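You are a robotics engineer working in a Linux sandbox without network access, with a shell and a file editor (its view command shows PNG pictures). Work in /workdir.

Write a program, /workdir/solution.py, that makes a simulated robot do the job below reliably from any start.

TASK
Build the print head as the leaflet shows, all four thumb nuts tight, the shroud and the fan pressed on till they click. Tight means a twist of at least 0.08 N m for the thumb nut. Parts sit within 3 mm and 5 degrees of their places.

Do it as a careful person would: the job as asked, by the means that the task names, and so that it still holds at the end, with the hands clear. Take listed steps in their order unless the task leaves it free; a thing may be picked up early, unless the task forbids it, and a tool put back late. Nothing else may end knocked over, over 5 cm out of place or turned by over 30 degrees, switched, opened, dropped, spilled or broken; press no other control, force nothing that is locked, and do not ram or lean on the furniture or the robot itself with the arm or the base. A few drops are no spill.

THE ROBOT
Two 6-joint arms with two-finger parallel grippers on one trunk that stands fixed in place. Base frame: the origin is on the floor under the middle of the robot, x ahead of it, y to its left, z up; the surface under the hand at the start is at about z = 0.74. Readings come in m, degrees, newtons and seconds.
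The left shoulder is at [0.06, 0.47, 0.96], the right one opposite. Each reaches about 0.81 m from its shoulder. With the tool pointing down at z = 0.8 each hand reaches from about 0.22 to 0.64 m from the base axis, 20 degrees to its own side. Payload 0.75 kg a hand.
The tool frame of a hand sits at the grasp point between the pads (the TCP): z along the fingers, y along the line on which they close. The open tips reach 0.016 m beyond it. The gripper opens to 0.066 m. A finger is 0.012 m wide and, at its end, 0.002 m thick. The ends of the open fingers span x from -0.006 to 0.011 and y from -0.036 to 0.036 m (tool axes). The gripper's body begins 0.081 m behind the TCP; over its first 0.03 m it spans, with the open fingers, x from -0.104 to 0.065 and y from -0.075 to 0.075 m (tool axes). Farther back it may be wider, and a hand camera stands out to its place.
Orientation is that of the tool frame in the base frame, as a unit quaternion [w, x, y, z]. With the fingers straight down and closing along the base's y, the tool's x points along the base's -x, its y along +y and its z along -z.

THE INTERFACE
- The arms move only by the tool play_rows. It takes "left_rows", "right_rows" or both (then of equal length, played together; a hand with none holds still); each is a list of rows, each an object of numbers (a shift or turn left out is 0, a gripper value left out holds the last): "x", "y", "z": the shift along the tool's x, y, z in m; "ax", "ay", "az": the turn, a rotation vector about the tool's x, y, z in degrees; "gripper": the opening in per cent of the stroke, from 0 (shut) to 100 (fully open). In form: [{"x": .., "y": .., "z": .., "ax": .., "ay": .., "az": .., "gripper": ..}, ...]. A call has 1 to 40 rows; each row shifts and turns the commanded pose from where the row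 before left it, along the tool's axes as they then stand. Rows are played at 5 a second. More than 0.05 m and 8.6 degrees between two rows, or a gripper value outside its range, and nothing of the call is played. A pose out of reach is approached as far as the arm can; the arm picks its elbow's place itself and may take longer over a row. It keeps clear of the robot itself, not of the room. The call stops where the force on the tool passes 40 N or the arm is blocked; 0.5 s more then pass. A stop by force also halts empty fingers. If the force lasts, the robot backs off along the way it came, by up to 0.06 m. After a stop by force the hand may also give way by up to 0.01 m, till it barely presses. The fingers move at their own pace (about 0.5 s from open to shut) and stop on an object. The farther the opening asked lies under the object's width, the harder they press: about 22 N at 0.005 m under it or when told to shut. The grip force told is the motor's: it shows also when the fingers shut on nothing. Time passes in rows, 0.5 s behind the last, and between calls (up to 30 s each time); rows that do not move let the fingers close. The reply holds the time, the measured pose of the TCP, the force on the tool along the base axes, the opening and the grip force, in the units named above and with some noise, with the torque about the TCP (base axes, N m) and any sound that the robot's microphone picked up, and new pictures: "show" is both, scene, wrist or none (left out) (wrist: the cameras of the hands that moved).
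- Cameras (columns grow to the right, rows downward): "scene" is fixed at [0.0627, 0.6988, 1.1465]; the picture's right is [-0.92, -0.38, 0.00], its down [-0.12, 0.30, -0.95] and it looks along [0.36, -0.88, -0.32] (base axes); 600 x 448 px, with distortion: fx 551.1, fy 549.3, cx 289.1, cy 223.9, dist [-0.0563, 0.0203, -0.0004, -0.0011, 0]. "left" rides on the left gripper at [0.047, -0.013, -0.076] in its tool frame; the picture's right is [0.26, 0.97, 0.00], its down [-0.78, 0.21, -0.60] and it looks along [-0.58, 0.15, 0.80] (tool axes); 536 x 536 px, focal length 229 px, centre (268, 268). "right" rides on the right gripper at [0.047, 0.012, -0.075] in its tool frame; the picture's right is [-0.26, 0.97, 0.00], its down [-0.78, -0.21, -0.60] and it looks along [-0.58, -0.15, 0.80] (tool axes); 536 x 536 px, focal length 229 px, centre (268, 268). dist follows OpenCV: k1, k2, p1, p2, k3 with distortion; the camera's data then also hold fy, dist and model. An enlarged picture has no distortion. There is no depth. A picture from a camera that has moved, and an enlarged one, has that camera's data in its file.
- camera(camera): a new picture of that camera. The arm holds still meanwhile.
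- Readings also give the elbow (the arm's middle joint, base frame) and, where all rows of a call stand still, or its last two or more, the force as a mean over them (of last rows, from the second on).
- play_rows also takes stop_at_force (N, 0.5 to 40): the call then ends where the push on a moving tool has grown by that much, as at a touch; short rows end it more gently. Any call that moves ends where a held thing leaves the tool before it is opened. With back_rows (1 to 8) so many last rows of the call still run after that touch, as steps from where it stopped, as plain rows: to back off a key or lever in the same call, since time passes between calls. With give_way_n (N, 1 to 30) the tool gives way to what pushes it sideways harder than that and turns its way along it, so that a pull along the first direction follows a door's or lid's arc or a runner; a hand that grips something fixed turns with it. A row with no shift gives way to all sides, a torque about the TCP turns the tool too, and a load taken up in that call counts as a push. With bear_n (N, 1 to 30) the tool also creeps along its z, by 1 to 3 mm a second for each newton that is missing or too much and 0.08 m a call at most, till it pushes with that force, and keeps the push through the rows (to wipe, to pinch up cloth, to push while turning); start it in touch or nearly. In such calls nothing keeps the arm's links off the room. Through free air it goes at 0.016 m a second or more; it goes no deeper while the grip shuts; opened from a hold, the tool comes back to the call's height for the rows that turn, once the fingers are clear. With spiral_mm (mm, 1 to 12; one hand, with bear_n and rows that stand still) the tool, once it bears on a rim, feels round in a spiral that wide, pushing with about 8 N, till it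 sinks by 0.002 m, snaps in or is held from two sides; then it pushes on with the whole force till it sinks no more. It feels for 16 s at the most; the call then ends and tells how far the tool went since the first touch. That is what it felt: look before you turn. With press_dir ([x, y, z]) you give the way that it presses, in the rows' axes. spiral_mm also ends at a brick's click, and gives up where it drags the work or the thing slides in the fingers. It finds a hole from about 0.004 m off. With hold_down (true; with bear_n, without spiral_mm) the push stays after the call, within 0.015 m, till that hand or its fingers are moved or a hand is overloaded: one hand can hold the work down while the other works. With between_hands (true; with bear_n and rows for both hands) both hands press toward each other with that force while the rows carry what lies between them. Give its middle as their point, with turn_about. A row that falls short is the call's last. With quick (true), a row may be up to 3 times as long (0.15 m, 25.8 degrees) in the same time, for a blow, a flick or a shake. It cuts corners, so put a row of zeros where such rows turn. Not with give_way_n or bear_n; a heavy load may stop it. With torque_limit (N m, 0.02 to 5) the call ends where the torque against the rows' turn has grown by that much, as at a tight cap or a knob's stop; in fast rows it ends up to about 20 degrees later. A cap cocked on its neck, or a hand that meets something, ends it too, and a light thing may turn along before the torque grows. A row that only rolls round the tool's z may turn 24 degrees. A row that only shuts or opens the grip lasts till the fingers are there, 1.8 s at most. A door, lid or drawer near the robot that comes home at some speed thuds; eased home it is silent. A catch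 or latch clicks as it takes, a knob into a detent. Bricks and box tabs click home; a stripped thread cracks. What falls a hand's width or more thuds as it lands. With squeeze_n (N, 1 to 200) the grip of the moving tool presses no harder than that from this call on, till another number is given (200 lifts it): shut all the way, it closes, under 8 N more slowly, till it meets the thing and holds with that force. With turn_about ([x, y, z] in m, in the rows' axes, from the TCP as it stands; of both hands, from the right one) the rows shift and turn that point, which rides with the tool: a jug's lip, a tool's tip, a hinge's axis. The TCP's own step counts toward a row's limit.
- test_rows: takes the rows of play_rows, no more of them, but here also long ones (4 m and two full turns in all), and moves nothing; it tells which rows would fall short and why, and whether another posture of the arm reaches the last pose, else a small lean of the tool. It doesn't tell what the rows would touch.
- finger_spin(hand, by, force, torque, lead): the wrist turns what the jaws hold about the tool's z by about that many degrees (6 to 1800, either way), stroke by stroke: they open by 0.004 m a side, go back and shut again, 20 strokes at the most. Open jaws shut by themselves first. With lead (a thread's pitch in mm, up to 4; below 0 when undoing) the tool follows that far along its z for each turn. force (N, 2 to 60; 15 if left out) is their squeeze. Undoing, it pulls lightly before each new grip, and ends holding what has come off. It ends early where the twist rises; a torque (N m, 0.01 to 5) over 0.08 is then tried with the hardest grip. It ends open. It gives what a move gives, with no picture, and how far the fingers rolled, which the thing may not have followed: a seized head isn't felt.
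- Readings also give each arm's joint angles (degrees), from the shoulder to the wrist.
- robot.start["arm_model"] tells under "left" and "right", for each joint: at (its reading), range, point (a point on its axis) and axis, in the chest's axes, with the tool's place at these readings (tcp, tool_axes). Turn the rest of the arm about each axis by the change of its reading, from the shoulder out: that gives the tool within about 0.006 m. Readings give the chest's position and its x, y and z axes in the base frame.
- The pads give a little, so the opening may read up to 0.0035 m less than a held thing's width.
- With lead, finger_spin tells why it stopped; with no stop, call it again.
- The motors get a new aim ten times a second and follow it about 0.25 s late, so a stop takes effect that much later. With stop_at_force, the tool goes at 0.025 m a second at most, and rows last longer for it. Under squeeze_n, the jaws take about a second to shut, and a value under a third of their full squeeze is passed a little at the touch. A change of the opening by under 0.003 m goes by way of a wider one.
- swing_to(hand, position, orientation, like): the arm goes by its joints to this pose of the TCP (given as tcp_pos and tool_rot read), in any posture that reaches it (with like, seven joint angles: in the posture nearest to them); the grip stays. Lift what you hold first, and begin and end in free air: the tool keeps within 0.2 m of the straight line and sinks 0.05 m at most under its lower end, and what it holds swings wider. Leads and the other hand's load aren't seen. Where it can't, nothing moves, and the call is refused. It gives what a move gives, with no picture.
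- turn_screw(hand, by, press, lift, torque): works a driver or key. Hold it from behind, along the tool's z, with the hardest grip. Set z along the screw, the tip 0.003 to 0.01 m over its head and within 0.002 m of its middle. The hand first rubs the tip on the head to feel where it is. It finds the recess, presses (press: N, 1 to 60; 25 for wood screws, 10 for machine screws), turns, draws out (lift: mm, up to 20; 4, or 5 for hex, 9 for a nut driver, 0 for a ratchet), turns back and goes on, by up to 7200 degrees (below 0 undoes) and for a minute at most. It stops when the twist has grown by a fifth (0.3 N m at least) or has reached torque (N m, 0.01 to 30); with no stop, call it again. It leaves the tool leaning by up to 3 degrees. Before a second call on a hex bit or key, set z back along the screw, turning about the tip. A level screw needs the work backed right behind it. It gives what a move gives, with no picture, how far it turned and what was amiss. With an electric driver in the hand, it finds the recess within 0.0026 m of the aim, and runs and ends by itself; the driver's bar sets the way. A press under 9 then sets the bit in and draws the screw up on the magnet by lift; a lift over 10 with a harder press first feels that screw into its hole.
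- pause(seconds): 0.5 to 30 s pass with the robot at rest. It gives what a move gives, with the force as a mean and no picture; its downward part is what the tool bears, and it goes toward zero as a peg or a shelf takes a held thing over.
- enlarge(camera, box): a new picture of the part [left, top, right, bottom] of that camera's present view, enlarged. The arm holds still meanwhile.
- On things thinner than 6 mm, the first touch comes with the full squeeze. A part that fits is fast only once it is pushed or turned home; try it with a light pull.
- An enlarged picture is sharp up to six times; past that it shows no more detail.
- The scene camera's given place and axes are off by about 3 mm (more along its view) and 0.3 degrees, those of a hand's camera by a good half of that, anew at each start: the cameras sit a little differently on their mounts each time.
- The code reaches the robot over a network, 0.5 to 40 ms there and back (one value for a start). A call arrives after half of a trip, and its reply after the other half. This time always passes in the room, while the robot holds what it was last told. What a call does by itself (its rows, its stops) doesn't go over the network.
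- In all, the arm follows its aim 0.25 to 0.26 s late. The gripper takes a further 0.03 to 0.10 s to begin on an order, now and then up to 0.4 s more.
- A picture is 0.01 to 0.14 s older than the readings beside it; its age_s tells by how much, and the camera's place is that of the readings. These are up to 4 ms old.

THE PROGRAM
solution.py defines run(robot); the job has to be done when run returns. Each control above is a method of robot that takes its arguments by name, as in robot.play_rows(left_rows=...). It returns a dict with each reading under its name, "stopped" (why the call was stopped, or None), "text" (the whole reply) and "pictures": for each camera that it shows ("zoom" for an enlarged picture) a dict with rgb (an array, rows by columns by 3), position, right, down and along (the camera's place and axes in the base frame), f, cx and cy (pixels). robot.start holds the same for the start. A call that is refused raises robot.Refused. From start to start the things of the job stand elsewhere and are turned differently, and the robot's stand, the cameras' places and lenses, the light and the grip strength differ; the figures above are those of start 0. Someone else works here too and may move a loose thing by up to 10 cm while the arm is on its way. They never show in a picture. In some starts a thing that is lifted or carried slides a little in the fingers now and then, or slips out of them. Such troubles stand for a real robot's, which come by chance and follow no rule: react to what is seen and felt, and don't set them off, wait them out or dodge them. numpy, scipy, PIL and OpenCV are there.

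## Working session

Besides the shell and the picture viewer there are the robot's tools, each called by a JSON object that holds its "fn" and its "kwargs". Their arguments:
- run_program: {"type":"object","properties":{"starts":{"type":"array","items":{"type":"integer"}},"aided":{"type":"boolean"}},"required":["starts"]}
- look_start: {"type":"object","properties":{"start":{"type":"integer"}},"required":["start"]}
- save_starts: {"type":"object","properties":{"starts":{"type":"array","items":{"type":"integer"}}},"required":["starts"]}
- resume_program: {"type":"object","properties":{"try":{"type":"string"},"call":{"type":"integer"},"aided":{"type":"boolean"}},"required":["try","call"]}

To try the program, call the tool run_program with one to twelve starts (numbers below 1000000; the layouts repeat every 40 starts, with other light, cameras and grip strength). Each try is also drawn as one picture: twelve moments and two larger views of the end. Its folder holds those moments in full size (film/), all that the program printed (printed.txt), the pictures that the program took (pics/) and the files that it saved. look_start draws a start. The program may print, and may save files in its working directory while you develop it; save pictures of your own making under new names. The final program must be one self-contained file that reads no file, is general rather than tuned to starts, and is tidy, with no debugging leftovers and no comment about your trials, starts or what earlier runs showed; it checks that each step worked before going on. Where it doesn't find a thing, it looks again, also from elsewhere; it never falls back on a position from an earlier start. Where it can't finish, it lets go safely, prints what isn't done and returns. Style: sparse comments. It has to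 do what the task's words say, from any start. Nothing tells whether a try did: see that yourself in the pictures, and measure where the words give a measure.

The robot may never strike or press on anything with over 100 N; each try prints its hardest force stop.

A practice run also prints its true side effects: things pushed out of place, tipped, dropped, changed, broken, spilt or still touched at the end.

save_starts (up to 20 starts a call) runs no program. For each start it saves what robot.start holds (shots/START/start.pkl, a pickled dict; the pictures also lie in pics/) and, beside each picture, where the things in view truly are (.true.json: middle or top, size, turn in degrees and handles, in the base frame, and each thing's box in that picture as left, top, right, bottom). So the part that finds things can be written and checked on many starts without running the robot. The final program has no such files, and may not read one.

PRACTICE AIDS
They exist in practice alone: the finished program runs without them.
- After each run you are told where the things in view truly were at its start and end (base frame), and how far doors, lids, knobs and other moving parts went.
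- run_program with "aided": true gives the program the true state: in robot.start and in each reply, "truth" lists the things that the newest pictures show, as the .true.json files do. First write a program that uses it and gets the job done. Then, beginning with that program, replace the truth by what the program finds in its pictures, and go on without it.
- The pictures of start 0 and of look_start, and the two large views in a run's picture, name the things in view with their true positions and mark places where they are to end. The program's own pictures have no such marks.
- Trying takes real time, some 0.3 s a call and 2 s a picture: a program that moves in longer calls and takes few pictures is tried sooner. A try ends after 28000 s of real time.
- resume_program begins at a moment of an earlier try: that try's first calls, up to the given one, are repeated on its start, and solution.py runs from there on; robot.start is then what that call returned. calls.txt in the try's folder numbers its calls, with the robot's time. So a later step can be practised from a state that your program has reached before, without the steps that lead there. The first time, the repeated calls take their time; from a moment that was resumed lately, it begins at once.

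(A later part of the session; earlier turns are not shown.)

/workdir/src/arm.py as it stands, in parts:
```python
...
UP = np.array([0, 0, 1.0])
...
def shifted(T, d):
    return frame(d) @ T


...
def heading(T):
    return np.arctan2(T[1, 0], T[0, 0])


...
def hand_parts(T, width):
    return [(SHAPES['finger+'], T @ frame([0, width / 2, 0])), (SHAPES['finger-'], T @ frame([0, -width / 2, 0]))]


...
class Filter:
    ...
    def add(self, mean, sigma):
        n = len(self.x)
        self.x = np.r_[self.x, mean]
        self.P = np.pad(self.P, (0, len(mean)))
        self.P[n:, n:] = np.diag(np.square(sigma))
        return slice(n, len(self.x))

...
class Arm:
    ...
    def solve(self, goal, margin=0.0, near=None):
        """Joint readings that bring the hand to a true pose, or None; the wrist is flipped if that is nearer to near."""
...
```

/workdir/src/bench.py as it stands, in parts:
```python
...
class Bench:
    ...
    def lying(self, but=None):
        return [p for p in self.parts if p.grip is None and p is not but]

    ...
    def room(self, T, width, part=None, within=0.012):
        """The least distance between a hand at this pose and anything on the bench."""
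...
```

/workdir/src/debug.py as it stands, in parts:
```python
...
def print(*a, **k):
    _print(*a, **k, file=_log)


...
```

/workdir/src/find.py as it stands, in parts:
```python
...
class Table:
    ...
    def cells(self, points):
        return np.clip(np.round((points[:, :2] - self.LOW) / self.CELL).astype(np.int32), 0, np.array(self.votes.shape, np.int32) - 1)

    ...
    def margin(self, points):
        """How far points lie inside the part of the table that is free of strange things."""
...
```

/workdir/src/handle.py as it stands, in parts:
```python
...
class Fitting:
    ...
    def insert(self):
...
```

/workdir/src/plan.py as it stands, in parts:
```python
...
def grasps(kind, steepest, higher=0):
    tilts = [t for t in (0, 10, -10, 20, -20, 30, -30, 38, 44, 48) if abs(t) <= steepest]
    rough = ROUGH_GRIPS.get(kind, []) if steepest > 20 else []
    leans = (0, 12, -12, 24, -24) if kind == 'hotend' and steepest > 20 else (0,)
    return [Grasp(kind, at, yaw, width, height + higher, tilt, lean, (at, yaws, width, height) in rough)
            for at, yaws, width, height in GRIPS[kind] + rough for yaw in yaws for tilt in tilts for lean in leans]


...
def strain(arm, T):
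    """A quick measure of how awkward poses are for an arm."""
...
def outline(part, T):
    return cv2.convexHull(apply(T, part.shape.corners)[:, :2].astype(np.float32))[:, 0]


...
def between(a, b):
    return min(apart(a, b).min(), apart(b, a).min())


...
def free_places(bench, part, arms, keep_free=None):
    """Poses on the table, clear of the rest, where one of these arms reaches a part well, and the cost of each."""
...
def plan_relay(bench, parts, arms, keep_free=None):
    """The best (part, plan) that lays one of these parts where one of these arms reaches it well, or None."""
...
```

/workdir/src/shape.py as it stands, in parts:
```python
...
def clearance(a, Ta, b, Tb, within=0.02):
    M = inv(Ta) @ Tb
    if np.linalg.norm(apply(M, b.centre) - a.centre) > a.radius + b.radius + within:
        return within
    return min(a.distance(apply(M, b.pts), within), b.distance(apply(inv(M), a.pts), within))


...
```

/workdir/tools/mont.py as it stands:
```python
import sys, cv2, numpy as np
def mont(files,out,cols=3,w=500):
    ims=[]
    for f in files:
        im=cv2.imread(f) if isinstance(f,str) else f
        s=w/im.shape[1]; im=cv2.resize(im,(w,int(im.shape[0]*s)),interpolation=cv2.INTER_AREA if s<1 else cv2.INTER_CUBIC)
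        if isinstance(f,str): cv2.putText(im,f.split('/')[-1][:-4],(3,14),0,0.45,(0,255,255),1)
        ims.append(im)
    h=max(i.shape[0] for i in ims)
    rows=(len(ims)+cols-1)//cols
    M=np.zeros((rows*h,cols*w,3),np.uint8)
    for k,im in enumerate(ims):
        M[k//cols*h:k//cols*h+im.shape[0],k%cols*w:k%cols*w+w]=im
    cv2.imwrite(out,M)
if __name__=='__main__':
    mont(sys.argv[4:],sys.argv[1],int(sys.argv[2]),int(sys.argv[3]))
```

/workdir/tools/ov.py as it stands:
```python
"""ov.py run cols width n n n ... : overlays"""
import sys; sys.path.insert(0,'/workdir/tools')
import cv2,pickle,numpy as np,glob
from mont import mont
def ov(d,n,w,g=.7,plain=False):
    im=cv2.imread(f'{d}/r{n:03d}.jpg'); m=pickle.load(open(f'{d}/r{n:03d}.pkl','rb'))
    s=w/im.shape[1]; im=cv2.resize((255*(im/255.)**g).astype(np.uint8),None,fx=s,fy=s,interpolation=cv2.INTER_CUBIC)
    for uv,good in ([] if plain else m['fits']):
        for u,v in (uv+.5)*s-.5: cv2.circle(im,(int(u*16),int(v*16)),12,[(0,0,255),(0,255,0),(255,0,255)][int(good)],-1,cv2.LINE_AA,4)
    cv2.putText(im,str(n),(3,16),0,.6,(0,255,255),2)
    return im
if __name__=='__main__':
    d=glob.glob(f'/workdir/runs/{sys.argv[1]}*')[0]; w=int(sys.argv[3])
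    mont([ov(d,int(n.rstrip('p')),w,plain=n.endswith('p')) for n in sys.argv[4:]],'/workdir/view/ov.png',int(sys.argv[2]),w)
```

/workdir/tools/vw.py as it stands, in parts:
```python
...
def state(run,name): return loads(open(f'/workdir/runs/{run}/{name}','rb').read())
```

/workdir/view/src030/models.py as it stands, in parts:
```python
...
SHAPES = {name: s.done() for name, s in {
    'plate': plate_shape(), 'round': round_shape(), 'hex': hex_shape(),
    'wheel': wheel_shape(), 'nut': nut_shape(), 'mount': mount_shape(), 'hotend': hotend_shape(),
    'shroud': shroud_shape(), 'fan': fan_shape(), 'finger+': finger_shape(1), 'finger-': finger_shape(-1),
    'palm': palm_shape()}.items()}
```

```bash
cd /workdir; cat tools/why.py; cat tools/vw.py; cat tools/fake.py | head -120; ls runs/038_start25/state*; cat src/kin.py
```

```text
import sys; sys.path.insert(0,'/workdir/tools')
from vw import *
np.set_printoptions(precision=3,suppress=True)
for s in sys.argv[1:]:
    b,kind,seat=loads(open(f'/tmp/fk{s}/fail.pkl','rb').read())
    print('####',s,kind,'plate',b.plate.T[:2,3],np.degrees(heading(b.plate.T)).round(),'seat',(b.plate.T@seat)[:3,3],len(reaching(b,b.plate.T@seat)))
    def funnel(arm,poses,p):
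        n=[0]*6; tl=set()
        for T,gr,w in poses:
            if strain(arm,T)==np.inf: continue
            n[0]+=1; tl.add(gr.tilt)
            if any(arm.solve(shifted(T,UP*z),.0015) is None for z in(0,.045)): continue
            n[1]+=1
            m=b.table.margin; b.table.margin=lambda p:np.ones(len(p)); r=b.room(shifted(T,UP*.003),w,p); b.table.margin=m
            if r<=.002: continue
            n[2]+=1
            if b.room(shifted(T,UP*.003),w,p)<=.002: continue
            n[3]+=1
            if min(clearance(sh,F,p.shape,np.eye(4)) for sh,F in hand_parts(gr.onto,gr.opening)+[(SHAPES['palm'],gr.onto)])>.002: n[4]+=1
        return n[:5],sorted(tl)
    for p in b.lying():
        if p.kind!=kind: continue
        h=outline(p,p.T)
        print(kind,p.T[:2,3],'yaw %.0f'%np.degrees(heading(p.T)),sorted((round(1000*min(apart(h,outline(o,o.T)).min(),apart(outline(o,o.T),h).min())),o.kind) for o in b.lying(p))[:3])
        for arm in b.arms:
            print('  ',arm.side,'r %.3f'%np.linalg.norm((p.T[:3,3]-arm.shoulder)[:2]),funnel(arm,[(p.T@gr.onto,gr,gr.opening) for gr in grasps(kind,50)],p),'seat',funnel(arm,[(b.plate.T@seat@turned(np.radians(a))@gr.T,gr,gr.width+.008) for gr in grasps(kind,STEEPEST[kind])[:12] for a in TURNS[kind]],p))
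        seats,costs=free_places(b,p,b.arms); print('   free',len(costs)//18)
import pickle,cv2,numpy as np,os,builtins
os.makedirs('/tmp/vw',exist_ok=True); os.chdir('/tmp/vw')
g={'__name__':'sol'}; exec(compile(open('/workdir/solution.py').read(),'/workdir/solution.py','exec'),g)
globals().update({k:v for k,v in g.items() if k not in('print','__name__')})
def view(run,n):
    d='/workdir/runs/'+run; m=pickle.load(open(f'{d}/r{n:03d}.pkl','rb'))
    v=View(dict(rgb=np.ascontiguousarray(cv2.imread(f'{d}/r{n:03d}.jpg')[...,::-1]),f=m['f'],cx=m['c'][0]+.5,cy=m['c'][1]+.5),m['T'],m['wood'])
    return v,m
def state(run,name): return loads(open(f'/workdir/runs/{run}/{name}','rb').read())
# kinematic stand-in to catch plain bugs and planning failures: no pictures of use
import sys,os,pickle,json,time,numpy as np,builtins
s=int(sys.argv[1]); os.makedirs(f'/tmp/fk{s}',exist_ok=True); os.chdir(f'/tmp/fk{s}')
g={'__name__':'sol'}; exec(compile(open('/workdir/solution.py').read(),'/workdir/solution.py','exec'),g)
st=pickle.load(open(f'/workdir/shots/{s%20}/start.pkl','rb')); rng=np.random.default_rng(s)
th={}
for c in ['scene','left','right']:
    for t in json.load(open(f'/workdir/shots/{s%20}/pics/000_{c}.true.json'))['things']: th[tuple(t['centre'])]=t
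st['truth']=list(th.values())
from scipy.spatial.transform import Rotation
W=[.018]; stats={'pick':0,'tilt':[], 'room':[]}
class R:
    start=st
    class Refused(Exception): pass
    def __init__(s):
        s.c={h:g['Chain'](st,h) for h in('left','right')}; s.q={h:s.c[h].read(st,h) for h in s.c}; s.w={h:.066 for h in s.c}; s.t=0
    def rep(s):
        r={'stopped':None,'text':'','pictures':{},'clock':s.t}
        for h in s.c:
            T,p,_=s.c[h].links(s.q[h]); x,y,z,w=Rotation.from_matrix(T[:3,:3]).as_quat()
            r.update({h+'_tcp_pos':T[:3,3],h+'_tool_rot':[w,x,y,z],h+'_elbow':p[2],h+'_joint angles':np.insert(np.degrees(s.q[h]),2,0),h+'_grip_width':s.w[h],h+'_force':[0,0,0],h+'_ft_torque':[0,0,0]})
        return r
    def play_rows(s,**kw):
        for h in s.c:
            assert len(kw.get(h+'_rows',[]))<=40
            for row in kw.get(h+'_rows',[]):
                v=np.array([row.get(k,0) for k in('x','y','z','ax','ay','az')]); assert np.linalg.norm(v[:3])<=.05 and (np.linalg.norm(v[3:])<=8.6 or not v[:5].any() and abs(v[5])<=24),v
                s.q[h]=s.c[h].ik(s.c[h].fk(s.q[h])@g['frame'](v[:3],g['rot'](np.radians(v[3:]))),s.q[h]); s.t+=.2
                lim=s.c[h].limits
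                if (s.q[h]<lim[:,0]-.02).any() or (s.q[h]>lim[:,1]+.02).any(): print('LIMIT',h,np.degrees(s.q[h]).round(),[f.name for f in __import__('traceback').extract_stack()][2:-3])
                if 'gripper' in row: s.w[h]=row['gripper']*.00066 or W[0]
        s.t+=.5
        r=s.rep(); r['stopped']='twist' if 'torque_limit' in kw else None
        return r
    def camera(s,camera): r=s.rep(); r['pictures']={camera:st['pictures'][camera]}; return r
    def enlarge(s,camera,box): r=s.rep(); r['pictures']={'zoom':st['pictures'][camera]}; return r
G=type('G',(),g)
g['Arm'].dead_band=lambda s,q:np.zeros((2,6))
g['Arm'].lean=lambda s,f,then=():s.play([{}]+list(then))
g['Arm'].bear=lambda s,f:None
g['Bench'].fit_grip=lambda *a:True
g['Bench'].sight=lambda *a:True
g['Debug'].view=lambda *a:None
g['Debug'].save=lambda *a:None
g['Fitting'].rests=lambda s,h=0:True
g['Fitting'].home=lambda s:(s.press((8,)),True)[1]
def fp(s):
    s.show(s.up); P=g['frame'](s.place[:3,3]); s.bench.plate.put(P@g['turned'](-np.radians(rng.exponential(2)))@g['inv'](P)@s.bench.plate.T,.001,.01)
g['Nut'].follow_plate=fp
g['press_shroud']=lambda b:None
g['Fitting'].off=lambda s:(0,0)
g['Fitting'].comes_along=lambda s:True
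def synth(b):
    pool=pickle.load(open('/workdir/view/allp.pkl','rb')); hulls=[]; x0=rng.uniform(.2,.29)
    for kind,n in g['KIT'].items():
        X=np.array([p[2:] for p in pool if p[1]==(kind if kind!='fan' else 'nut')])
        for _ in range(n):
            while True:
                xy=X[rng.integers(len(X))]+rng.normal(0,.04,2)
                p=b.plate if kind=='plate' else g['Part'](kind,b.filt) if 0 else None
                T=g['frame']([*xy,.74],g['rot']([0,0,rng.uniform(0,6.3)]))
                h=g['cv2'].convexHull(g['apply'](T,g['SHAPES'][kind].corners)[:,:2].astype(np.float32))[:,0]
                if np.hypot(xy[0]-.06,abs(xy[1])-.47)<.725 and x0<h[:,0].min()+.01 and h[:,0].max()<x0+.43 and abs(xy[1])<.45 and all(min(g['apart'](h,o).min(),g['apart'](o,h).min())>.016 for o in hulls): break
            hulls.append(h); p=p or g['Part'](kind,b.filt); p.sure=True; p.put(T,.001,.01); b.parts.append(p)
    pts=b.table.points
    b.table.votes[(pts[...,0]>x0-.045)&(pts[...,0]<x0+.47)&(np.abs(pts[...,1])<.42)]=1
    for p in b.parts: b.table.cover(g['outline'](p,p.T))
    for a in b.arms: b.filt.x[a.offsets]=rng.normal(0,np.radians([.6,.6,1,2.3,2.3,2.5])); b.filt.x[a.shift]=rng.normal(0,.003,3)
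def survey(b):
    if s>=100: return synth(b)
    for t in st['truth']:
        kind=g['NAMES'].get(t['name'])
        if kind:
            p=b.plate if kind=='plate' else g['Part'](kind,b.filt); p.sure=True
            p.put(g['frame']([*t['centre'][:2],.74],g['rot']([0,0,np.radians(t['yaw'])])),.001,.01); b.parts.append(p)
    f=f'/workdir/view/bench{s}.pkl'
    if os.path.exists(f):
        old=g['loads'](open(f,'rb').read()); b.table=old.table
        b.parts=[]
        for o in old.parts:
            p=b.plate if o.kind=='plate' else g['Part'](o.kind,b.filt); p.sure=True; p.put(o.T,.001,.01); b.parts.append(p)
        return
    for kind in b.missing():
        p=g['Part'](kind,b.filt); p.sure=True; p.put(g['frame']([.3,-.3-.04*len(b.parts)%.1,.74]),.001,.01); b.parts.append(p); print('invented',kind)
    P=np.array([p.T[:2,3] for p in b.parts]); pts=b.table.points
    b.table.votes[(pts[...,0]>P[:,0].min()-.04)&(pts[...,0]<P[:,0].max()+.04)]=1
    for p in b.parts: b.table.cover(g['outline'](p,p.T))
g['survey']=survey
pick=g['take_hold']
def pick2(bench,arm,part,grasp):
    W[0]=grasp.width-.001; stats['pick']+=1
    if grasp.tilt: stats['tilt'].append((part.kind,grasp.tilt))
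    return pick(bench,arm,part,grasp)
g['take_hold']=pick2
fetch0=g['fetch']
def fetch2(b,kind,seat):
    parts=list(b.parts)
    try: return fetch0(b,kind,seat)
    except g['Setback']:
        b.parts=parts
        for a in b.arms: a.robot=None
        open('fail.pkl','wb').write(g['dumps']((b,kind,seat))); raise
g['fetch']=fetch2
def rec(b): print(s,'FAILED',[l for l in open('log.txt') if l.startswith('Try')],flush=True); os._exit(0)
g['recover']=rec
t0=time.time()
g['run'](R())
log=open('log.txt').read().split('\n')
print(s,stats['pick'],stats['tilt'],sum(l.startswith('== site') for l in log),sum('slid' in l for l in log),[l[:60] for l in log if l.startswith(('Try','Stop','END'))])
runs/038_start25/state_0083_survey.pkl
runs/038_start25/state_0111_round.pkl
runs/038_start25/state_0133_round.pkl
runs/038_start25/state_0163_hex.pkl
runs/038_start25/state_0209_hex.pkl
runs/038_start25/state_0242_wheel.pkl
runs/038_start25/state_0265_wheel.pkl
runs/038_start25/state_0299_wheel.pkl
runs/038_start25/state_0321_wheel.pkl
import itertools

import numpy as np
from scipy.spatial.transform import Rotation


def rot(v):
    v = np.asarray(v, float)
    a = np.sqrt(v @ v)
    if a < 1e-12:
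        return np.eye(3)
    x, y, z = v / a
    K = np.array([[0, -z, y], [z, 0, -x], [-y, x, 0]])
    return np.eye(3) + np.sin(a) * K + (1 - np.cos(a)) * K @ K


def rotvec(R):
    return Rotation.from_matrix(R).as_rotvec()


def frame(p=(0, 0, 0), R=None):
    T = np.eye(4)
    T[:3, 3] = p
    if R is not None:
        T[:3, :3] = R
    return T


def inv(T):
    return frame(-T[:3, :3].T @ T[:3, 3], T[:3, :3].T)


def apply(T, pts):
    return np.asarray(pts, float) @ T[:3, :3].T + T[:3, 3]


def gap(A, B):
    return np.r_[A[:3, 3] - B[:3, 3], rotvec(A[:3, :3] @ B[:3, :3].T)]


class Chain:
    def __init__(self, start, side):
        m = start['arm_model'][side]
        self.used = [0, 1, 3, 4, 5, 6]
        chest = np.array(start['chest position'])
        self.q0 = np.radians(m['at'])[self.used]
        self.limits = np.radians(m['range'])[self.used]
        self.points = np.array(m['point'])[self.used] + chest
        self.axes = np.array(m['axis'])[self.used]
        self.axes /= np.linalg.norm(self.axes, axis=1)[:, None]
        self.home = frame(m['tcp'] + chest, Rotation.from_matrix(np.array(m['tool_axes']).T).as_matrix())
        S, E, W = self.points[[1, 2, 4]]
        self.upper, self.fore, self.hand = (np.linalg.norm(v) for v in (E - S, W - E, self.home[:3, 3] - W))
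        self.stretch = self.upper + self.fore

    @property
    def clockwise(self):
        return np.sign(self.axes[5] @ self.home[:3, 2])

    def links(self, q):
        T, points, axes = np.eye(4), [], []
        for p, a, d in zip(self.points, self.axes, q - self.q0):
            points.append(apply(T, p))
            axes.append(T[:3, :3] @ a)
            R = rot(a * d)
            T = T @ frame(p - R @ p, R)
        return T @ self.home, np.array(points), np.array(axes)

    def fk(self, q):
        return self.links(q)[0]

    def jacobian(self, q):
        T, points, axes = self.links(q)
        return T, np.vstack([np.cross(axes, T[:3, 3] - points).T, axes.T])

    def ik(self, goal, q):
        q = q.copy()
        for _ in range(40):
            T, J = self.jacobian(q)
            e = gap(goal, T)
            if np.abs(e).max() < 1e-6:
                break
            step = np.linalg.solve(J.T @ J + 1e-6 * np.eye(6), J.T @ e)
            q += step * min(1, 0.3 / np.abs(step).max())
        return q

    def raised(self, start, height):
        """Joint angles that lift the TCP and keep its bearing, as far as that needs no great roll of the forearm."""
        goal, q, w = frame([0, 0, height]) @ self.fk(start), start.copy(), np.r_[[1] * 3, [0.1] * 3]
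        stiff = np.diag([1e-6, 1e-6, 1e-6, 4e-4, 1e-6, 1e-6])
        for _ in range(12):
            T, J = self.jacobian(q)
            J = J * w[:, None]
            step = np.linalg.solve(J.T @ J + stiff, J.T @ (gap(goal, T) * w) - stiff @ (q - start))
            q += step * min(1, 0.3 / (np.abs(step).max() + 1e-9))
        return q

    def closed_ik(self, goal, margin):
        """The elbow-up posture with an unrolled forearm; None where the wrist is out of reach."""
        S, W, upper, fore = self.points[1], self.points[4], self.upper, self.fore
        to = goal[:3, 3] - goal[:3, 2] * self.hand - S
        if not 0.2 < np.linalg.norm(to) < self.stretch - 0.004 - margin:
            return None

        def angles(v):
            d = np.linalg.norm(v)
            lift = np.arcsin(v[2] / d) + np.arccos((upper ** 2 + d * d - fore ** 2) / (2 * upper * d))
            return np.array([np.arctan2(v[1], v[0]) * self.axes[0, 2], -lift, -np.arccos((upper ** 2 + fore ** 2 - d * d) / (2 * upper * fore))])

        q = self.q0.copy()
        q[:3] += angles(to) - angles(W - S)
        q[3] = 0
        T, _, axes = self.links(q)
        for j, k in ((4, 2), (5, 0)):
            a, b = (v - axes[j] * (v @ axes[j]) for v in (T[:3, k], goal[:3, k]))
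            q[j] += np.arctan2(axes[j] @ np.cross(a, b), a @ b)
            T, _, axes = self.links(q)
        q = self.ik(goal, q)
        return q if np.abs(gap(goal, self.fk(q))).max() < 1e-4 else None

    def read(self, reply, side):
        """Joint angles from a reply, sharpened by the finer reading of the TCP."""
        coarse = np.radians(reply[side + '_joint angles'])[self.used]
        T, J = self.jacobian(coarse)
        w = np.r_[[1 / 1e-4] * 3, [1 / 1e-3] * 3, [1 / 7e-4] * 6]
        b = np.r_[gap(read_pose(reply, side), T), np.zeros(6)]
        return coarse + np.linalg.lstsq(np.vstack([J, np.eye(6)]) * w[:, None], b * w, rcond=None)[0]


def read_pose(reply, side):
    w, x, y, z = reply[side + '_tool_rot']
    return frame(reply[side + '_tcp_pos'], Rotation.from_quat([x, y, z, w]).as_matrix())
```

View /workdir/runs/038_start25/film.png

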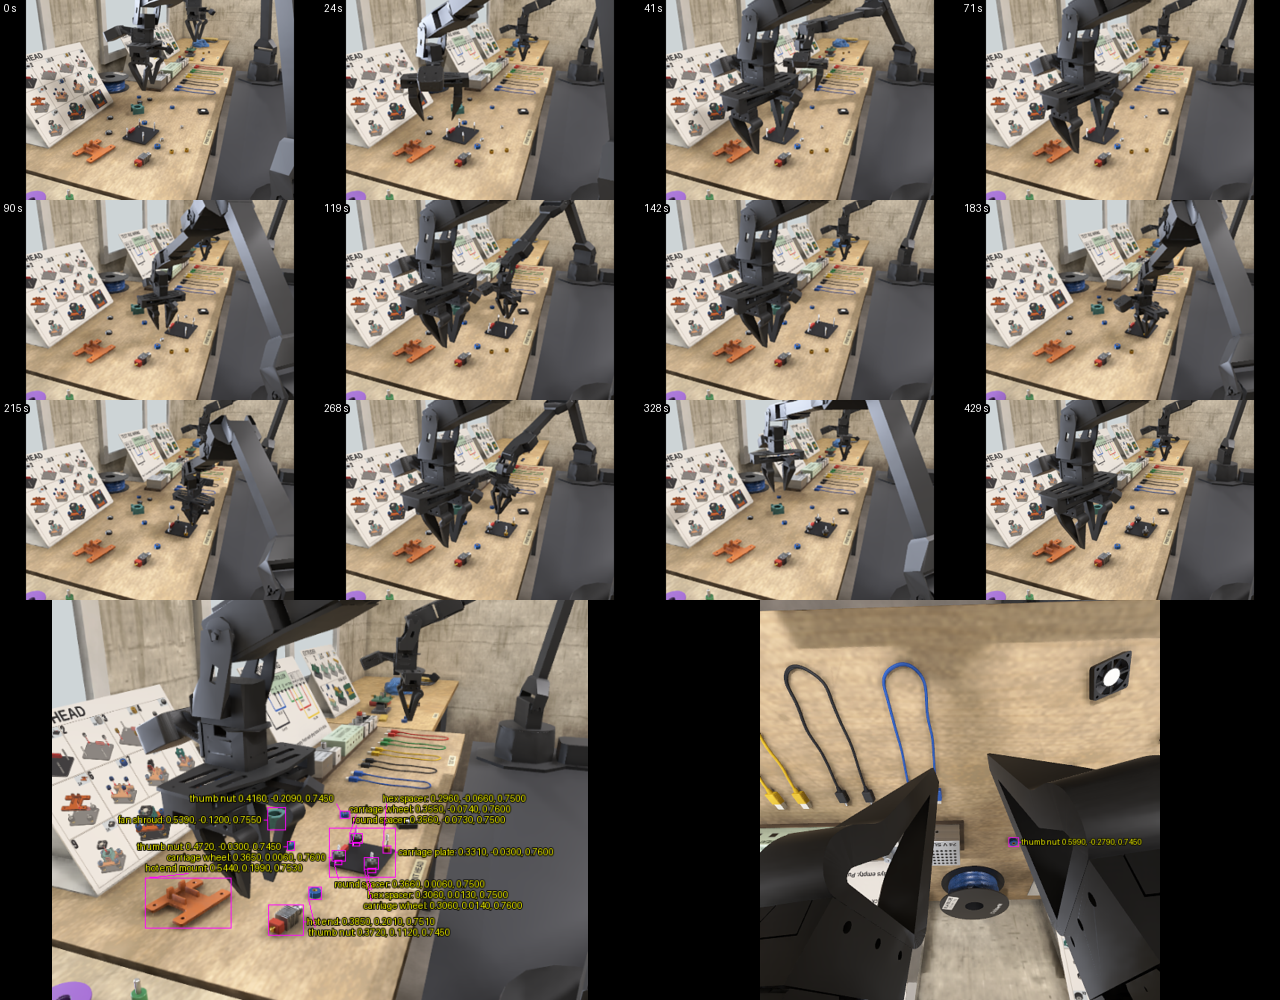

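```bash
cd /workdir; cat > tools/why2.py <<'EOF'
import sys; sys.path.insert(0,'/workdir/tools')
from vw import *
np.set_printoptions(precision=3,suppress=True,linewidth=200)
run,name,kind=sys.argv[1:4]
b=state(run,name)
print('plate',b.plate.T[:2,3],np.degrees(heading(b.plate.T)).round())
for a in b.arms: print(a.side,'offsets',np.degrees(b.filt.x[a.offsets]),'shift',b.filt.x[a.shift],'stretch',a.chain.stretch,'hand',a.chain.hand,a.shoulder)
def funnel(arm,poses,p):
    n=[0]*6; tl=[set() for _ in range(5)]
    for T,gr,w in poses:
        if strain(arm,T)==np.inf: continue
        n[0]+=1; tl[0].add(gr.tilt)
        if any(arm.solve(shifted(T,UP*z),.0015) is None for z in(0,.045)): continue
        n[1]+=1; tl[1].add(gr.tilt)
        m=b.table.margin; b.table.margin=lambda p:np.ones(len(p)); r=b.room(shifted(T,UP*.003),w,p); b.table.margin=m
        if r<=.002: continue
        n[2]+=1; tl[2].add(gr.tilt)
        if b.room(shifted(T,UP*.003),w,p)<=.002: continue
        n[3]+=1; tl[3].add(gr.tilt)
        if min(clearance(sh,F,p.shape,np.eye(4)) for sh,F in hand_parts(gr.onto,gr.opening)+[(SHAPES['palm'],gr.onto)])>.002: n[4]+=1; tl[4].add(gr.tilt)
    return n[:5],[sorted(t) for t in tl]
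for p in b.lying():
    if p.kind!=kind: continue
    h=outline(p,p.T)
    print(kind,p.T[:2,3],'yaw %.0f'%np.degrees(heading(p.T)),sorted((round(1000*between(h,outline(o,o.T))),o.kind) for o in b.lying(p))[:3], 'margin', b.table.margin(p.T[None,:3,3]))
    for arm in b.arms:
        print('  ',arm.side,'r %.3f'%np.linalg.norm((p.T[:3,3]-arm.shoulder)[:2]),funnel(arm,[(p.T@gr.onto,gr,gr.opening) for gr in grasps(kind,50)],p))
    seats,costs=free_places(b,p,b.arms); print('   free',len(costs)//18)
    print('   relay', plan_relay(b,[p],b.arms))
b.table.margin(np.zeros((1,3)))
img=np.dstack([np.clip(b.table.votes*30+128,0,255),(b.table.depth>0)*200,b.table.covered*255]).astype(np.uint8)
for p in b.lying():
    cv2.polylines(img,[b.table.cells(outline(p,p.T))[:,::-1].copy()],True,(255,255,255),1)
cv2.imwrite('/workdir/view/map.png',cv2.resize(img[::-1,::-1],None,fx=1.6,fy=1.6,interpolation=cv2.INTER_NEAREST))
EOF
python3 tools/why2.py 038_start25 state_0321_wheel.pkl wheel
```

```text
plate [ 0.331 -0.03 ] -97.0
left offsets [ 0.112  0.438 -0.812 -2.072  0.691  2.993] shift [-0.002 -0.001 -0.   ] stretch 0.6057966114291014 hand 0.19981213676851572 [0.06 0.47 0.96]
right offsets [ 0.218  0.193 -0.308  0.99  -0.921  2.185] shift [0.002 0.001 0.001] stretch 0.605855815949244 hand 0.19971301910491485 [ 0.06 -0.47  0.96]
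wheel [ 0.616 -0.022] yaw -0 [(83, 'shroud'), (121, 'nut'), (158, 'mount')] margin [0.072]
   left r 0.743 ([2, 0, 0, 0, 0], [[48], [], [], [], []])
   right r 0.714 ([10, 5, 0, 0, 0], [[38, 44, 48], [44, 48], [], [], []])
   free 572
   relay None
```

```bash
cd /workdir; grep -n -E '^==|found|Trying|gather|forget|closed|down|slid' runs/038_start27/log.txt | cut -c1-160 | head -120; ls runs/038_start27/state*
```

```text
5:  found plate [482.38  51.78] -64 0.58 1.00
8:  found mount [436.85 262.91] -115 0.85 1.00
11:  found hotend [314.04 173.08] 159 0.51 0.89
16:  found nut [ 333.41 -127.  ] -0 0.81 1.00
31:  found round [302.67 -11.  ] -0 0.62 1.00
34:  found round [583.94 159.8 ] -0 0.65 1.00
37:  found hex [325.58 -63.9 ] 7 0.73 1.00
40:  found round [474.44 162.16] -0 0.62 1.00
58:  found nut [379.61  -4.73] 0 0.85 1.00
99:  found shroud [389.33 -95.49] 110 0.80 1.00
106:  found wheel [ 440.08 -193.43] 0 0.85 1.00
109:  found nut [ 308.77 -197.33] 0 0.89 1.00
133:  found fan [ 386.01 -302.95] -2 0.94 0.92
136:  found wheel [ 605.01 -208.22] 0 0.89 1.00
139:  found wheel [652.63 -94.31] 0 0.88 1.00
153:  found nut [ 493.61 -325.23] 0 0.95 1.00
167:  found wheel [ 548.64 -371.09] 0 0.90 1.00
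184:  gather ['hex']
186:  gather ['hex']
194:  gather ['hex']
196:  gather ['hex']
198:  gather ['hex']
200:  gather ['hex']
202:  gather ['hex']
206:  gather ['hex']
216:  gather ['hex']
222:  gather ['hex']
228:  gather ['hex']
232:  gather ['hex']
234:  gather ['hex']
238:  gather ['hex']
240:  gather ['hex']
248:  gather ['hex']
256:  gather ['hex']
258:  gather ['hex']
260:  gather ['hex']
270:  gather ['hex']
278:  gather ['hex']
292:  gather ['hex']
312:  gather ['hex']
328:  gather ['hex']
330:  gather ['hex']
334:  gather ['hex']
338:  gather ['hex']
340:  gather ['hex']
342:  gather ['hex']
344:  gather ['hex']
346:  gather ['hex']
350:  gather ['hex']
352:  gather ['hex']
354:  gather ['hex']
368:  gather ['hex']
386:  gather ['hex']
396:  gather ['hex']
404:  gather ['hex']
412:  gather ['hex']
414:== site [0.35 0.03] ['nut']
415:== pick nut [382.05  -6.77] right tilt 0 0 width 0.019399999999999997 clock 235
422:    closed 0.0183 [-0.51 -0.25 -1.97 -0.09  0.48 -0.15]
426:    down [ 315. -260.] [-0.74 -1.95 -0.36 -0.68 -0.03  0.04] press 0.1
428:== site [0.35 0.04] []
429:== pick plate [477.92  33.41] left tilt 0 0 width 0.005 clock 254
435:    closed 0.0041 [-0.85  0.48 -0.65  0.03  0.26  0.16]
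439:    down [350.   37.5] [-0.26 -0.31  0.59 -0.33  0.05 -0.21] press -0.3
441:== pick round [476.87 157.85] left tilt 0 0 width 0.012 clock 274
447:    closed 0.0113 [ 0.49 -0.25  0.08 -0.09 -0.21 -0.16]
473:Trying again: the round would not go on.
475:  gather ['hex']
477:  gather ['hex']
485:  gather ['hex']
487:  gather ['hex']
489:  gather ['hex']
491:  gather ['hex']
493:  gather ['hex']
495:  gather ['hex']
497:  gather ['hex']
499:  gather ['hex']
505:  gather ['hex']
507:  gather ['hex']
511:  gather ['hex']
513:  gather ['hex']
521:  gather ['hex']
531:  gather ['hex']
539:  gather ['hex']
547:  gather ['hex']
549:  gather ['hex']
553:  gather ['hex']
555:  gather ['hex']
559:  gather ['hex']
561:  gather ['hex']
563:  gather ['hex']
565:  gather ['hex']
567:  gather ['hex']
569:  gather ['hex']
571:  gather ['hex']
573:  gather ['hex']
575:  gather ['hex']
577:  gather ['hex']
579:  gather ['hex']
583:  gather ['hex']
593:  gather ['hex']
605:  gather ['hex']
609:  gather ['hex']
623:  gather ['hex']
627:  gather ['hex']
629:  gather ['hex']
636:    down [340.  252.5] [-1.09 -0.04 -2.37  0.03  0.04  0.08] press 8.8
638:== pick round [340.7  252.62] left tilt 0 0 width 0.012 clock 474
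644:    closed 0.011 [ 0.52 -0.42  1.06 -0.11 -0.03  0.08]
773:== pick round [587.76 152.24] left tilt 10 0 width 0.012 clock 589
779:    closed 0.0104 [-0.28  0.19 -0.19  0.26  0.11 -0.13]
800:== pick hex [322.88 -67.2 ] right tilt 0 0 width 0.012 clock 615
806:    closed 0.011 [-0.71 -0.68  0.3  -0.26  0.26 -0.03]
831:Trying again: there is no hex within reach.
835:  gather ['hex']
841:  gather ['hex']
843:  gather ['hex']
845:  gather ['hex']
847:  gather ['hex']
849:  gather ['hex']
runs/038_start27/state_0275_survey.pkl
runs/038_start27/state_0305_round.pkl
runs/038_start27/state_0624_round.pkl
runs/038_start27/state_0649_hex.pkl
runs/038_start27/state_0677_hex.pkl
```

View /workdir/runs/038_start27/film.png

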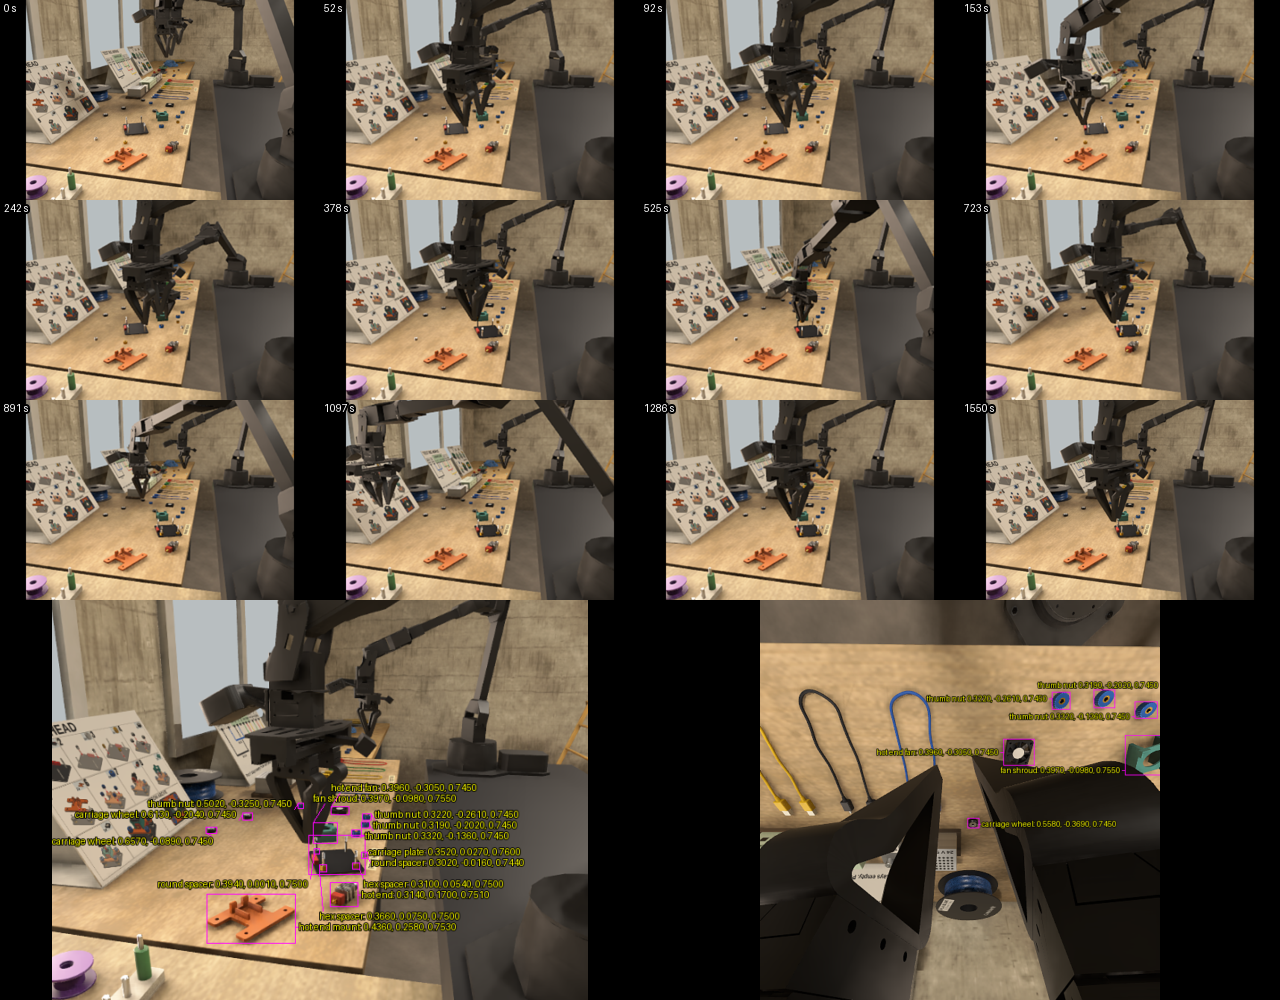

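```bash
cd /workdir; sed -n 1,60p runs/038_start27/log.txt | cut -c1-200; cat src/see.py
```

```text
fingers left [np.float64(0.88), np.float64(0.86)] [[0.3, -1.6, -0.6], [0.2, -1.6, -0.7]]
   pic 1 (call 5, 5 s)  +0/0
   spot pic  [488.  60.] ['plate']
   pic 2 (call 6, 5 s) plate 0.58/319 c1.00 s1 +0/0
  found plate [482.38  51.78] -64 0.58 1.00
   spot pic  [434. 258.] ['mount']
   pic 3 (call 7, 5 s) mount 0.85/395 c1.00 s14 +0/0
  found mount [436.85 262.91] -115 0.85 1.00
   spot pic  [316. 176.] ['fan', 'hotend']
   pic 4 (call 8, 5 s) fan 0.25/218 c0.17 s1; hotend 0.51/243 c0.89 s2 +0/0
  found hotend [314.04 173.08] 159 0.51 0.89
   spot pic  [235. 323.] ['fan', 'hotend']
   pic 5 (call 9, 5 s) fan 0.28/206 c0.25 s2; hotend 0.30/201 c0.00 s1 +0/0
   spot pic  [ 331. -125.] ['wheel', 'nut']
   pic 6 (call 10, 5 s) wheel 0.32/102 c0.12 s0; nut 0.81/70 c1.00 s1 +0/0
  found nut [ 333.41 -127.  ] -0 0.81 1.00
   spot pic  [188.  76.] ['wheel']
   pic 7 (call 11, 5 s) wheel 0.19/102 c0.81 s0 +0/0
   spot pic  [238. 286.] ['wheel']
   pic 8 (call 12, 5 s) wheel 0.15/102 c0.56 s0 +0/0
   spot pic  [240. 242.] ['wheel']
   pic 9 (call 13, 5 s) wheel 0.14/102 c0.69 s0 +0/0
   spot pic  [236. 331.] ['wheel']
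   pic 10 (call 14, 5 s) wheel 0.12/102 c0.31 s0 +0/0
   spot pic  [239. 270.] ['wheel']
   pic 11 (call 15, 5 s) wheel 0.12/102 c0.94 s0 +0/0
   spot pic  [237. 302.] ['wheel']
   pic 12 (call 16, 5 s) wheel 0.19/102 c0.50 s0 +0/0
   spot pic  [303. -11.] ['round']
   pic 13 (call 17, 5 s) round 0.62/106 c1.00 s1 +0/0
  found round [302.67 -11.  ] -0 0.62 1.00
   spot pic  [590. 159.] ['round']
   pic 14 (call 18, 5 s) round 0.65/108 c1.00 s0 +0/0
  found round [583.94 159.8 ] -0 0.65 1.00
   spot pic  [326. -65.] ['hex']
   pic 15 (call 19, 5 s) hex 0.73/93 c1.00 s2 +0/0
  found hex [325.58 -63.9 ] 7 0.73 1.00
   spot pic  [473. 163.] ['round', 'hex']
   pic 16 (call 20, 5 s) round 0.62/106 c1.00 s0; hex 0.85/93 c0.00 s1 +0/0
  found round [474.44 162.16] -0 0.62 1.00
   spot pic  [256. 247.] ['round']
   pic 17 (call 21, 5 s) round 0.24/106 c0.75 s0 +0/0
   spot pic  [294. 348.] ['hex']
   pic 18 (call 22, 5 s) hex 0.11/93 c0.00 s0 +0/0
   spot pic  [327. 349.] ['hex']
   pic 19 (call 23, 5 s) hex 0.12/82 c0.00 s0 +0/0
   spot pic  [359. 349.] ['hex']
   pic 20 (call 24, 5 s) hex 0.12/93 c0.00 s0 +0/0
   spot pic  [392. 350.] ['hex']
   pic 21 (call 25, 5 s) hex 0.11/93 c0.00 s0 +0/0
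   spot pic  [244. 350.] ['hex']
   pic 22 (call 26, 5 s) hex 0.11/93 c0.00 s0 +0/0
   spot pic  [341. 348.] ['hex']
   pic 23 (call 27, 5 s) hex 0.12/82 c0.00 s0 +0/0
   pic 24 (call 29, 10 s) plate 0.75/228 s8 [3.4, -3.3, -2.8]; mount 0.83/400 s6 [-1.8, 0.9, 0.1]; hotend 0.65/91 s3 [-0.3, 0.9, -0.1]; round 0.61/106 s1 [-2.4, 0.1, 2.4]; round 0.60/106 s1 [0.2, -0.3
   spot pic  [380.  -6.] ['wheel', 'nut']
   pic 25 (call 30, 10 s) wheel 0.25/102 c0.19 s0; nut 0.85/70 c1.00 s5 +0/0
  found nut [379.61  -4.73] 0 0.85 1.00
   spot pic  [778. 174.] ['wheel']
   pic 26 (call 31, 10 s) wheel 0.34/96 c0.62 s0 +0/0

def woodiness(rgb):
    r, g, b = np.moveaxis(rgb.astype(np.float32) + 1, -1, 0)
    return (r > 60) & (r < 252) & (g / r > 0.66) & (g / r < 0.97) & (b / g > 0.5) & (b / g < 0.88)


class View:
    """One picture, with the camera's pose T in the frame that bodies are given in."""

    def __init__(self, pic, T, wood=None):
        self.rgb, self.T, self.maps = pic['rgb'], T, {}
        self.f, self.c = pic['f'], np.array([pic['cx'], pic['cy']]) - 0.5
        self.size = np.array(self.rgb.shape[1::-1])
        small = self.rgb[::4, ::4]
        mask = woodiness(small)
        if wood is None:
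            wood = np.median(small[mask], axis=0) if mask.sum() > 200 else np.array([170.0, 140, 100])
        level = np.median(small[mask][:, 1]) if mask.sum() > 500 else wood[1]
        self.wood = wood * level / wood[1]
        self.norm = cv2.GaussianBlur(self.rgb.astype(np.float32), (0, 0), 0.7) / self.wood.astype(np.float32)
        self.feature = cv2.transform(self.norm, np.float32([[0.25, 0.3, 0.15], [1.3, -1.3, 0], [0, 0.8, -0.8]]))

    def project(self, pts):
        c = (pts - self.T[:3, 3]) @ self.T[:3, :3]
        return c[..., :2] / np.maximum(c[..., 2:], 1e-4) * self.f + self.c, c

    def ray(self, uv):
        uv = np.asarray(uv, float)
        return np.concatenate([(uv - self.c) / self.f, np.ones(uv.shape[:-1] + (1,))], -1) @ self.T[:3, :3].T

    def on_plane(self, uv, z):
        d = self.ray(uv)
        return self.T[:3, 3] + d * (z - self.T[2, 3]) / d[..., 2:]

    def steep(self, pts):
        d = self.T[:3, 3] - pts
        return np.linalg.norm(d, axis=-1) < 1.8 * d[..., 2]

    def sample(self, image, uv):
        uv = uv.astype(np.float32)
        return cv2.remap(image, uv[..., 0], uv[..., 1], cv2.INTER_LINEAR, borderMode=cv2.BORDER_REPLICATE)

    def open_to(self, pts, blockers, border=3):
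        uv, c = self.project(pts)
        ok = (c[:, 2] > 0.02) & (uv > border).all(1) & (uv < self.size - 1 - border).all(1)
        for shape, T, margin in blockers:
            if ok.any():
                Ti = inv(T)
                ok[ok] = ~shape.hides(apply(Ti, self.T[:3, 3]), apply(Ti, pts[ok]), margin)
        return ok

    def edges(self, shape, T, blockers=(), limit=400):
        """The edge points of a shape that show in this picture, with their weights."""
        eye = apply(inv(T), self.T[:3, 3])
        look = eye - shape.pts
        f1, f2 = (look * shape.n1).sum(1) > 0, (look * shape.n2).sum(1) > 0
        weight = shape.weight * np.where(f1 != f2, 1, shape.sharp * f1)
        idx = np.flatnonzero(weight > 0)
        idx = idx[self.open_to(apply(T, shape.pts[idx]), [(shape, T, -0.00012), *blockers])]
        if len(idx) > limit:
            idx = idx[np.linspace(0, len(idx) - 1, limit).astype(int)]
        return idx, weight[idx]

    def normals(self, shape, T, idx):
        pts = apply(T, shape.pts[idx])
        uv, c = self.project(pts)
        t = self.project(pts + shape.dirs[idx] @ T[:3, :3].T * 1e-4)[0] - uv
        t /= np.linalg.norm(t, axis=1)[:, None] + 1e-12
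        return pts, uv, c, np.c_[-t[:, 1], t[:, 0]]

    def nearest_edge(self, uv, n, reach):
        """Offset along each normal to the likeliest edge, and its strength."""
        k = int(np.ceil(reach)) + 2
        d = np.arange(-k, k + 1)
        line = uv[:, None] + d[None, :, None] * n[:, None]
        side = (n[:, ::-1] * [1, -1])[:, None]
        a, b, c = (self.sample(self.feature, line + s * side) for s in (-1, 0, 1))
        mean = (a + b + c) / 3
        g = np.linalg.norm(mean[:, 2:] - mean[:, :-2], axis=2) / 2
        along = np.linalg.norm(c - a, axis=2)[:, 2:-2] / 2
        mid = g[:, 1:-1]
        peak = (mid >= g[:, :-2]) & (mid > g[:, 2:]) & (mid > along)
        score = peak * mid / (mid + 0.06) * np.exp(-(d[2:-2] / reach) ** 2)
        j, i = score.argmax(1), np.arange(len(uv))
        lo, top, hi = g[i, j], g[i, j + 1], g[i, j + 2]
        shift = np.clip(0.5 * (lo - hi) / np.minimum(lo - 2 * top + hi, -1e-9), -0.5, 0.5)
        return d[2:-2][j] + shift, top * peak[i, j]

    def responses(self, blur):
        if blur in self.maps:
            return self.maps[blur]
        gx, gy = (cv2.Sobel(self.feature, cv2.CV_32F, *d, ksize=3) / 8 for d in ((1, 0), (0, 1)))
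        xx, xy, yy = (gx * gx).sum(2), (gx * gy).sum(2), (gy * gy).sum(2)
        total = xx + yy
        strength = total / (total + 0.025 ** 2) / (total + 1e-9)
        maps = []
        for a in np.arange(8) * np.pi / 8:
            fit = np.maximum((xx - yy) * np.float32(np.cos(2 * a)) + 2 * xy * np.float32(np.sin(2 * a)), 0) * strength
            maps.append(cv2.GaussianBlur(fit, (0, 0), blur))
        self.maps[blur] = np.array(maps)
        return self.maps[blur]


def search(view, shape, poses, reach, blockers=(), blur=1.0):
    """Slide each pose over the picture by up to reach pixels; gives (score, pose index, pixel shift), best first."""
    maps = np.pad(view.responses(blur), ((0, 0), (reach, reach), (reach, reach)))
    found = []
    for k, T in enumerate(poses):
        idx, w = view.edges(shape, T, blockers, 140)
        if len(idx) < 10:
            continue
        _, uv, _, n = view.normals(shape, T, idx)
        bins = np.round(np.arctan2(n[:, 1], n[:, 0]) * 8 / np.pi).astype(int) % 8
        total = np.zeros((2 * reach + 1,) * 2, np.float32)
        for (u, v), b, wi in zip(np.round(uv).astype(int), bins, w):
            total += np.float32(wi) * maps[b, v:v + 2 * reach + 1, u:u + 2 * reach + 1]
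        _, best, _, at = cv2.minMaxLoc(total)
        found.append((best / w.sum(), k, np.array(at) - reach))
    return sorted(found, key=lambda f: -f[0])


class Body:
    """A shape at a pose, with the covariance of that pose (shift and turn about its origin)."""

    def __init__(self, shape, T, cov, blockers=()):
        self.shape, self.T, self.prior, self.blockers = shape, T.copy(), T.copy(), blockers
        self.root = np.linalg.cholesky(cov + 1e-12 * np.eye(6))
        self.score, self.count = 0.0, 0


def spread(sigma, T=np.eye(4)):
    B = np.kron(np.eye(2), T[:3, :3]) * sigma
    return B @ B.T


def edge_terms(view, shape, T, idx, weight, reach):
    """Residuals (px), their weights, and their slopes for a shift and a turn of the shape about its origin."""
    pts, uv, c, n = view.normals(shape, T, idx)
    offset, strength = view.nearest_edge(uv, n, reach)
    g = np.c_[n, -(n * c[:, :2]).sum(1) / c[:, 2]] * view.f / c[:, 2:] @ view.T[:3, :3].T
    w = weight * strength ** 2 / (strength ** 2 + 0.02 ** 2)
    return offset, w, np.c_[g, np.cross(pts - T[:3, 3], g)]


def matched(view, residuals, weights):
    return float((weights * np.exp(-(residuals / (1 + view.f / 900)) ** 2)).sum())


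def telling(view, shape, T, blockers):
    """The share that is found of those edges which the shape doesn't have after a half turn."""
    idx, weight = view.edges(shape, T, blockers)
    weight = weight * (cKDTree(shape.pts).query(shape.pts[idx] * [-1, -1, 1])[0] > 0.002)
    return matched(view, *edge_terms(view, shape, T, idx, weight, 2)[:2]) / weight.sum() if weight.any() else 0


def refine(view, body, reaches=(5, 4, 3, 2, 2)):
    """Fit a body to the picture's edges; body.score is the share of them that is found."""
    for step, reach in enumerate(reaches):
        if step in (0, 2):
            idx, weight = view.edges(body.shape, body.T, body.blockers)
        body.count = len(idx)
        if len(idx) < 8:
            body.score = 0.0
            return body
        r, w, slopes = edge_terms(view, body.shape, body.T, idx, weight, reach)
        J, pull = slopes @ body.root, np.linalg.solve(body.root, gap(body.prior, body.T))
        x = np.zeros(6)
        for scale in (reach, reach / 2, reach / 3):
            robust = w / (1 + ((r - J @ x) / scale) ** 2) ** 2
            x = np.linalg.solve(J.T @ (J * robust[:, None]) + np.eye(6), J.T @ (robust * r) + pull)
        d = body.root @ x
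        body.T = frame(body.T[:3, 3] + d[:3], rot(d[3:]) @ body.T[:3, :3])
        r = r - J @ x
    body.score = matched(view, r, w) / weight.sum()
    body.info, body.pull = slopes.T @ (slopes * robust[:, None]), slopes.T @ (robust * r)
    body.surprise = float((np.linalg.solve(body.root, gap(body.T, body.prior)) ** 2).sum())
    return body


def locate(view, shape, T, cov, blockers=(), turns=(0,)):
    """The best fit of a shape near the pose T."""
    centre = apply(T, shape.centre)
    uv, c = view.project(centre)
    sway = np.sqrt(np.linalg.eigvalsh(cov[:3, :3])[-1]) * view.f / max(c[2], 0.05)
    starts = [T]
    if sway > 1.2 or len(turns) > 1:
        poses = [T @ frame(R=rot([0, 0, a])) for a in turns]
        found = search(view, shape, poses, int(np.clip(3 * sway + 2, 4, 60)), blockers, 1 + view.f / 900)
        for _, k, shift in found[:3]:
            starts.append(frame(view.ray(uv + shift) * c[2] + view.T[:3, 3] - centre) @ poses[k])
    fits = []
    for start in starts:
        body = Body(shape, T, cov, blockers)
        body.T = start
        fits.append(refine(view, body))
    return max(fits, key=lambda b: b.score and b.score - 0.003 * b.surprise)
```

```bash
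cd /workdir; python3 tools/ov.py 038_start27 4 300 13 14 15 16; grep -h -E '^   pic.* (round|hex) 0\.[5-9][0-9]/[0-9]+ c' runs/03[5-8]_start*/log.txt | sed -E 's/^   pic [0-9]+ \(call [0-9]+, [0-9]+ s\) //' | grep ';' | sort | head -100
```

```text
round 0.62/106 c1.00 s0; hex 0.85/93 c0.00 s1 +0/0
```

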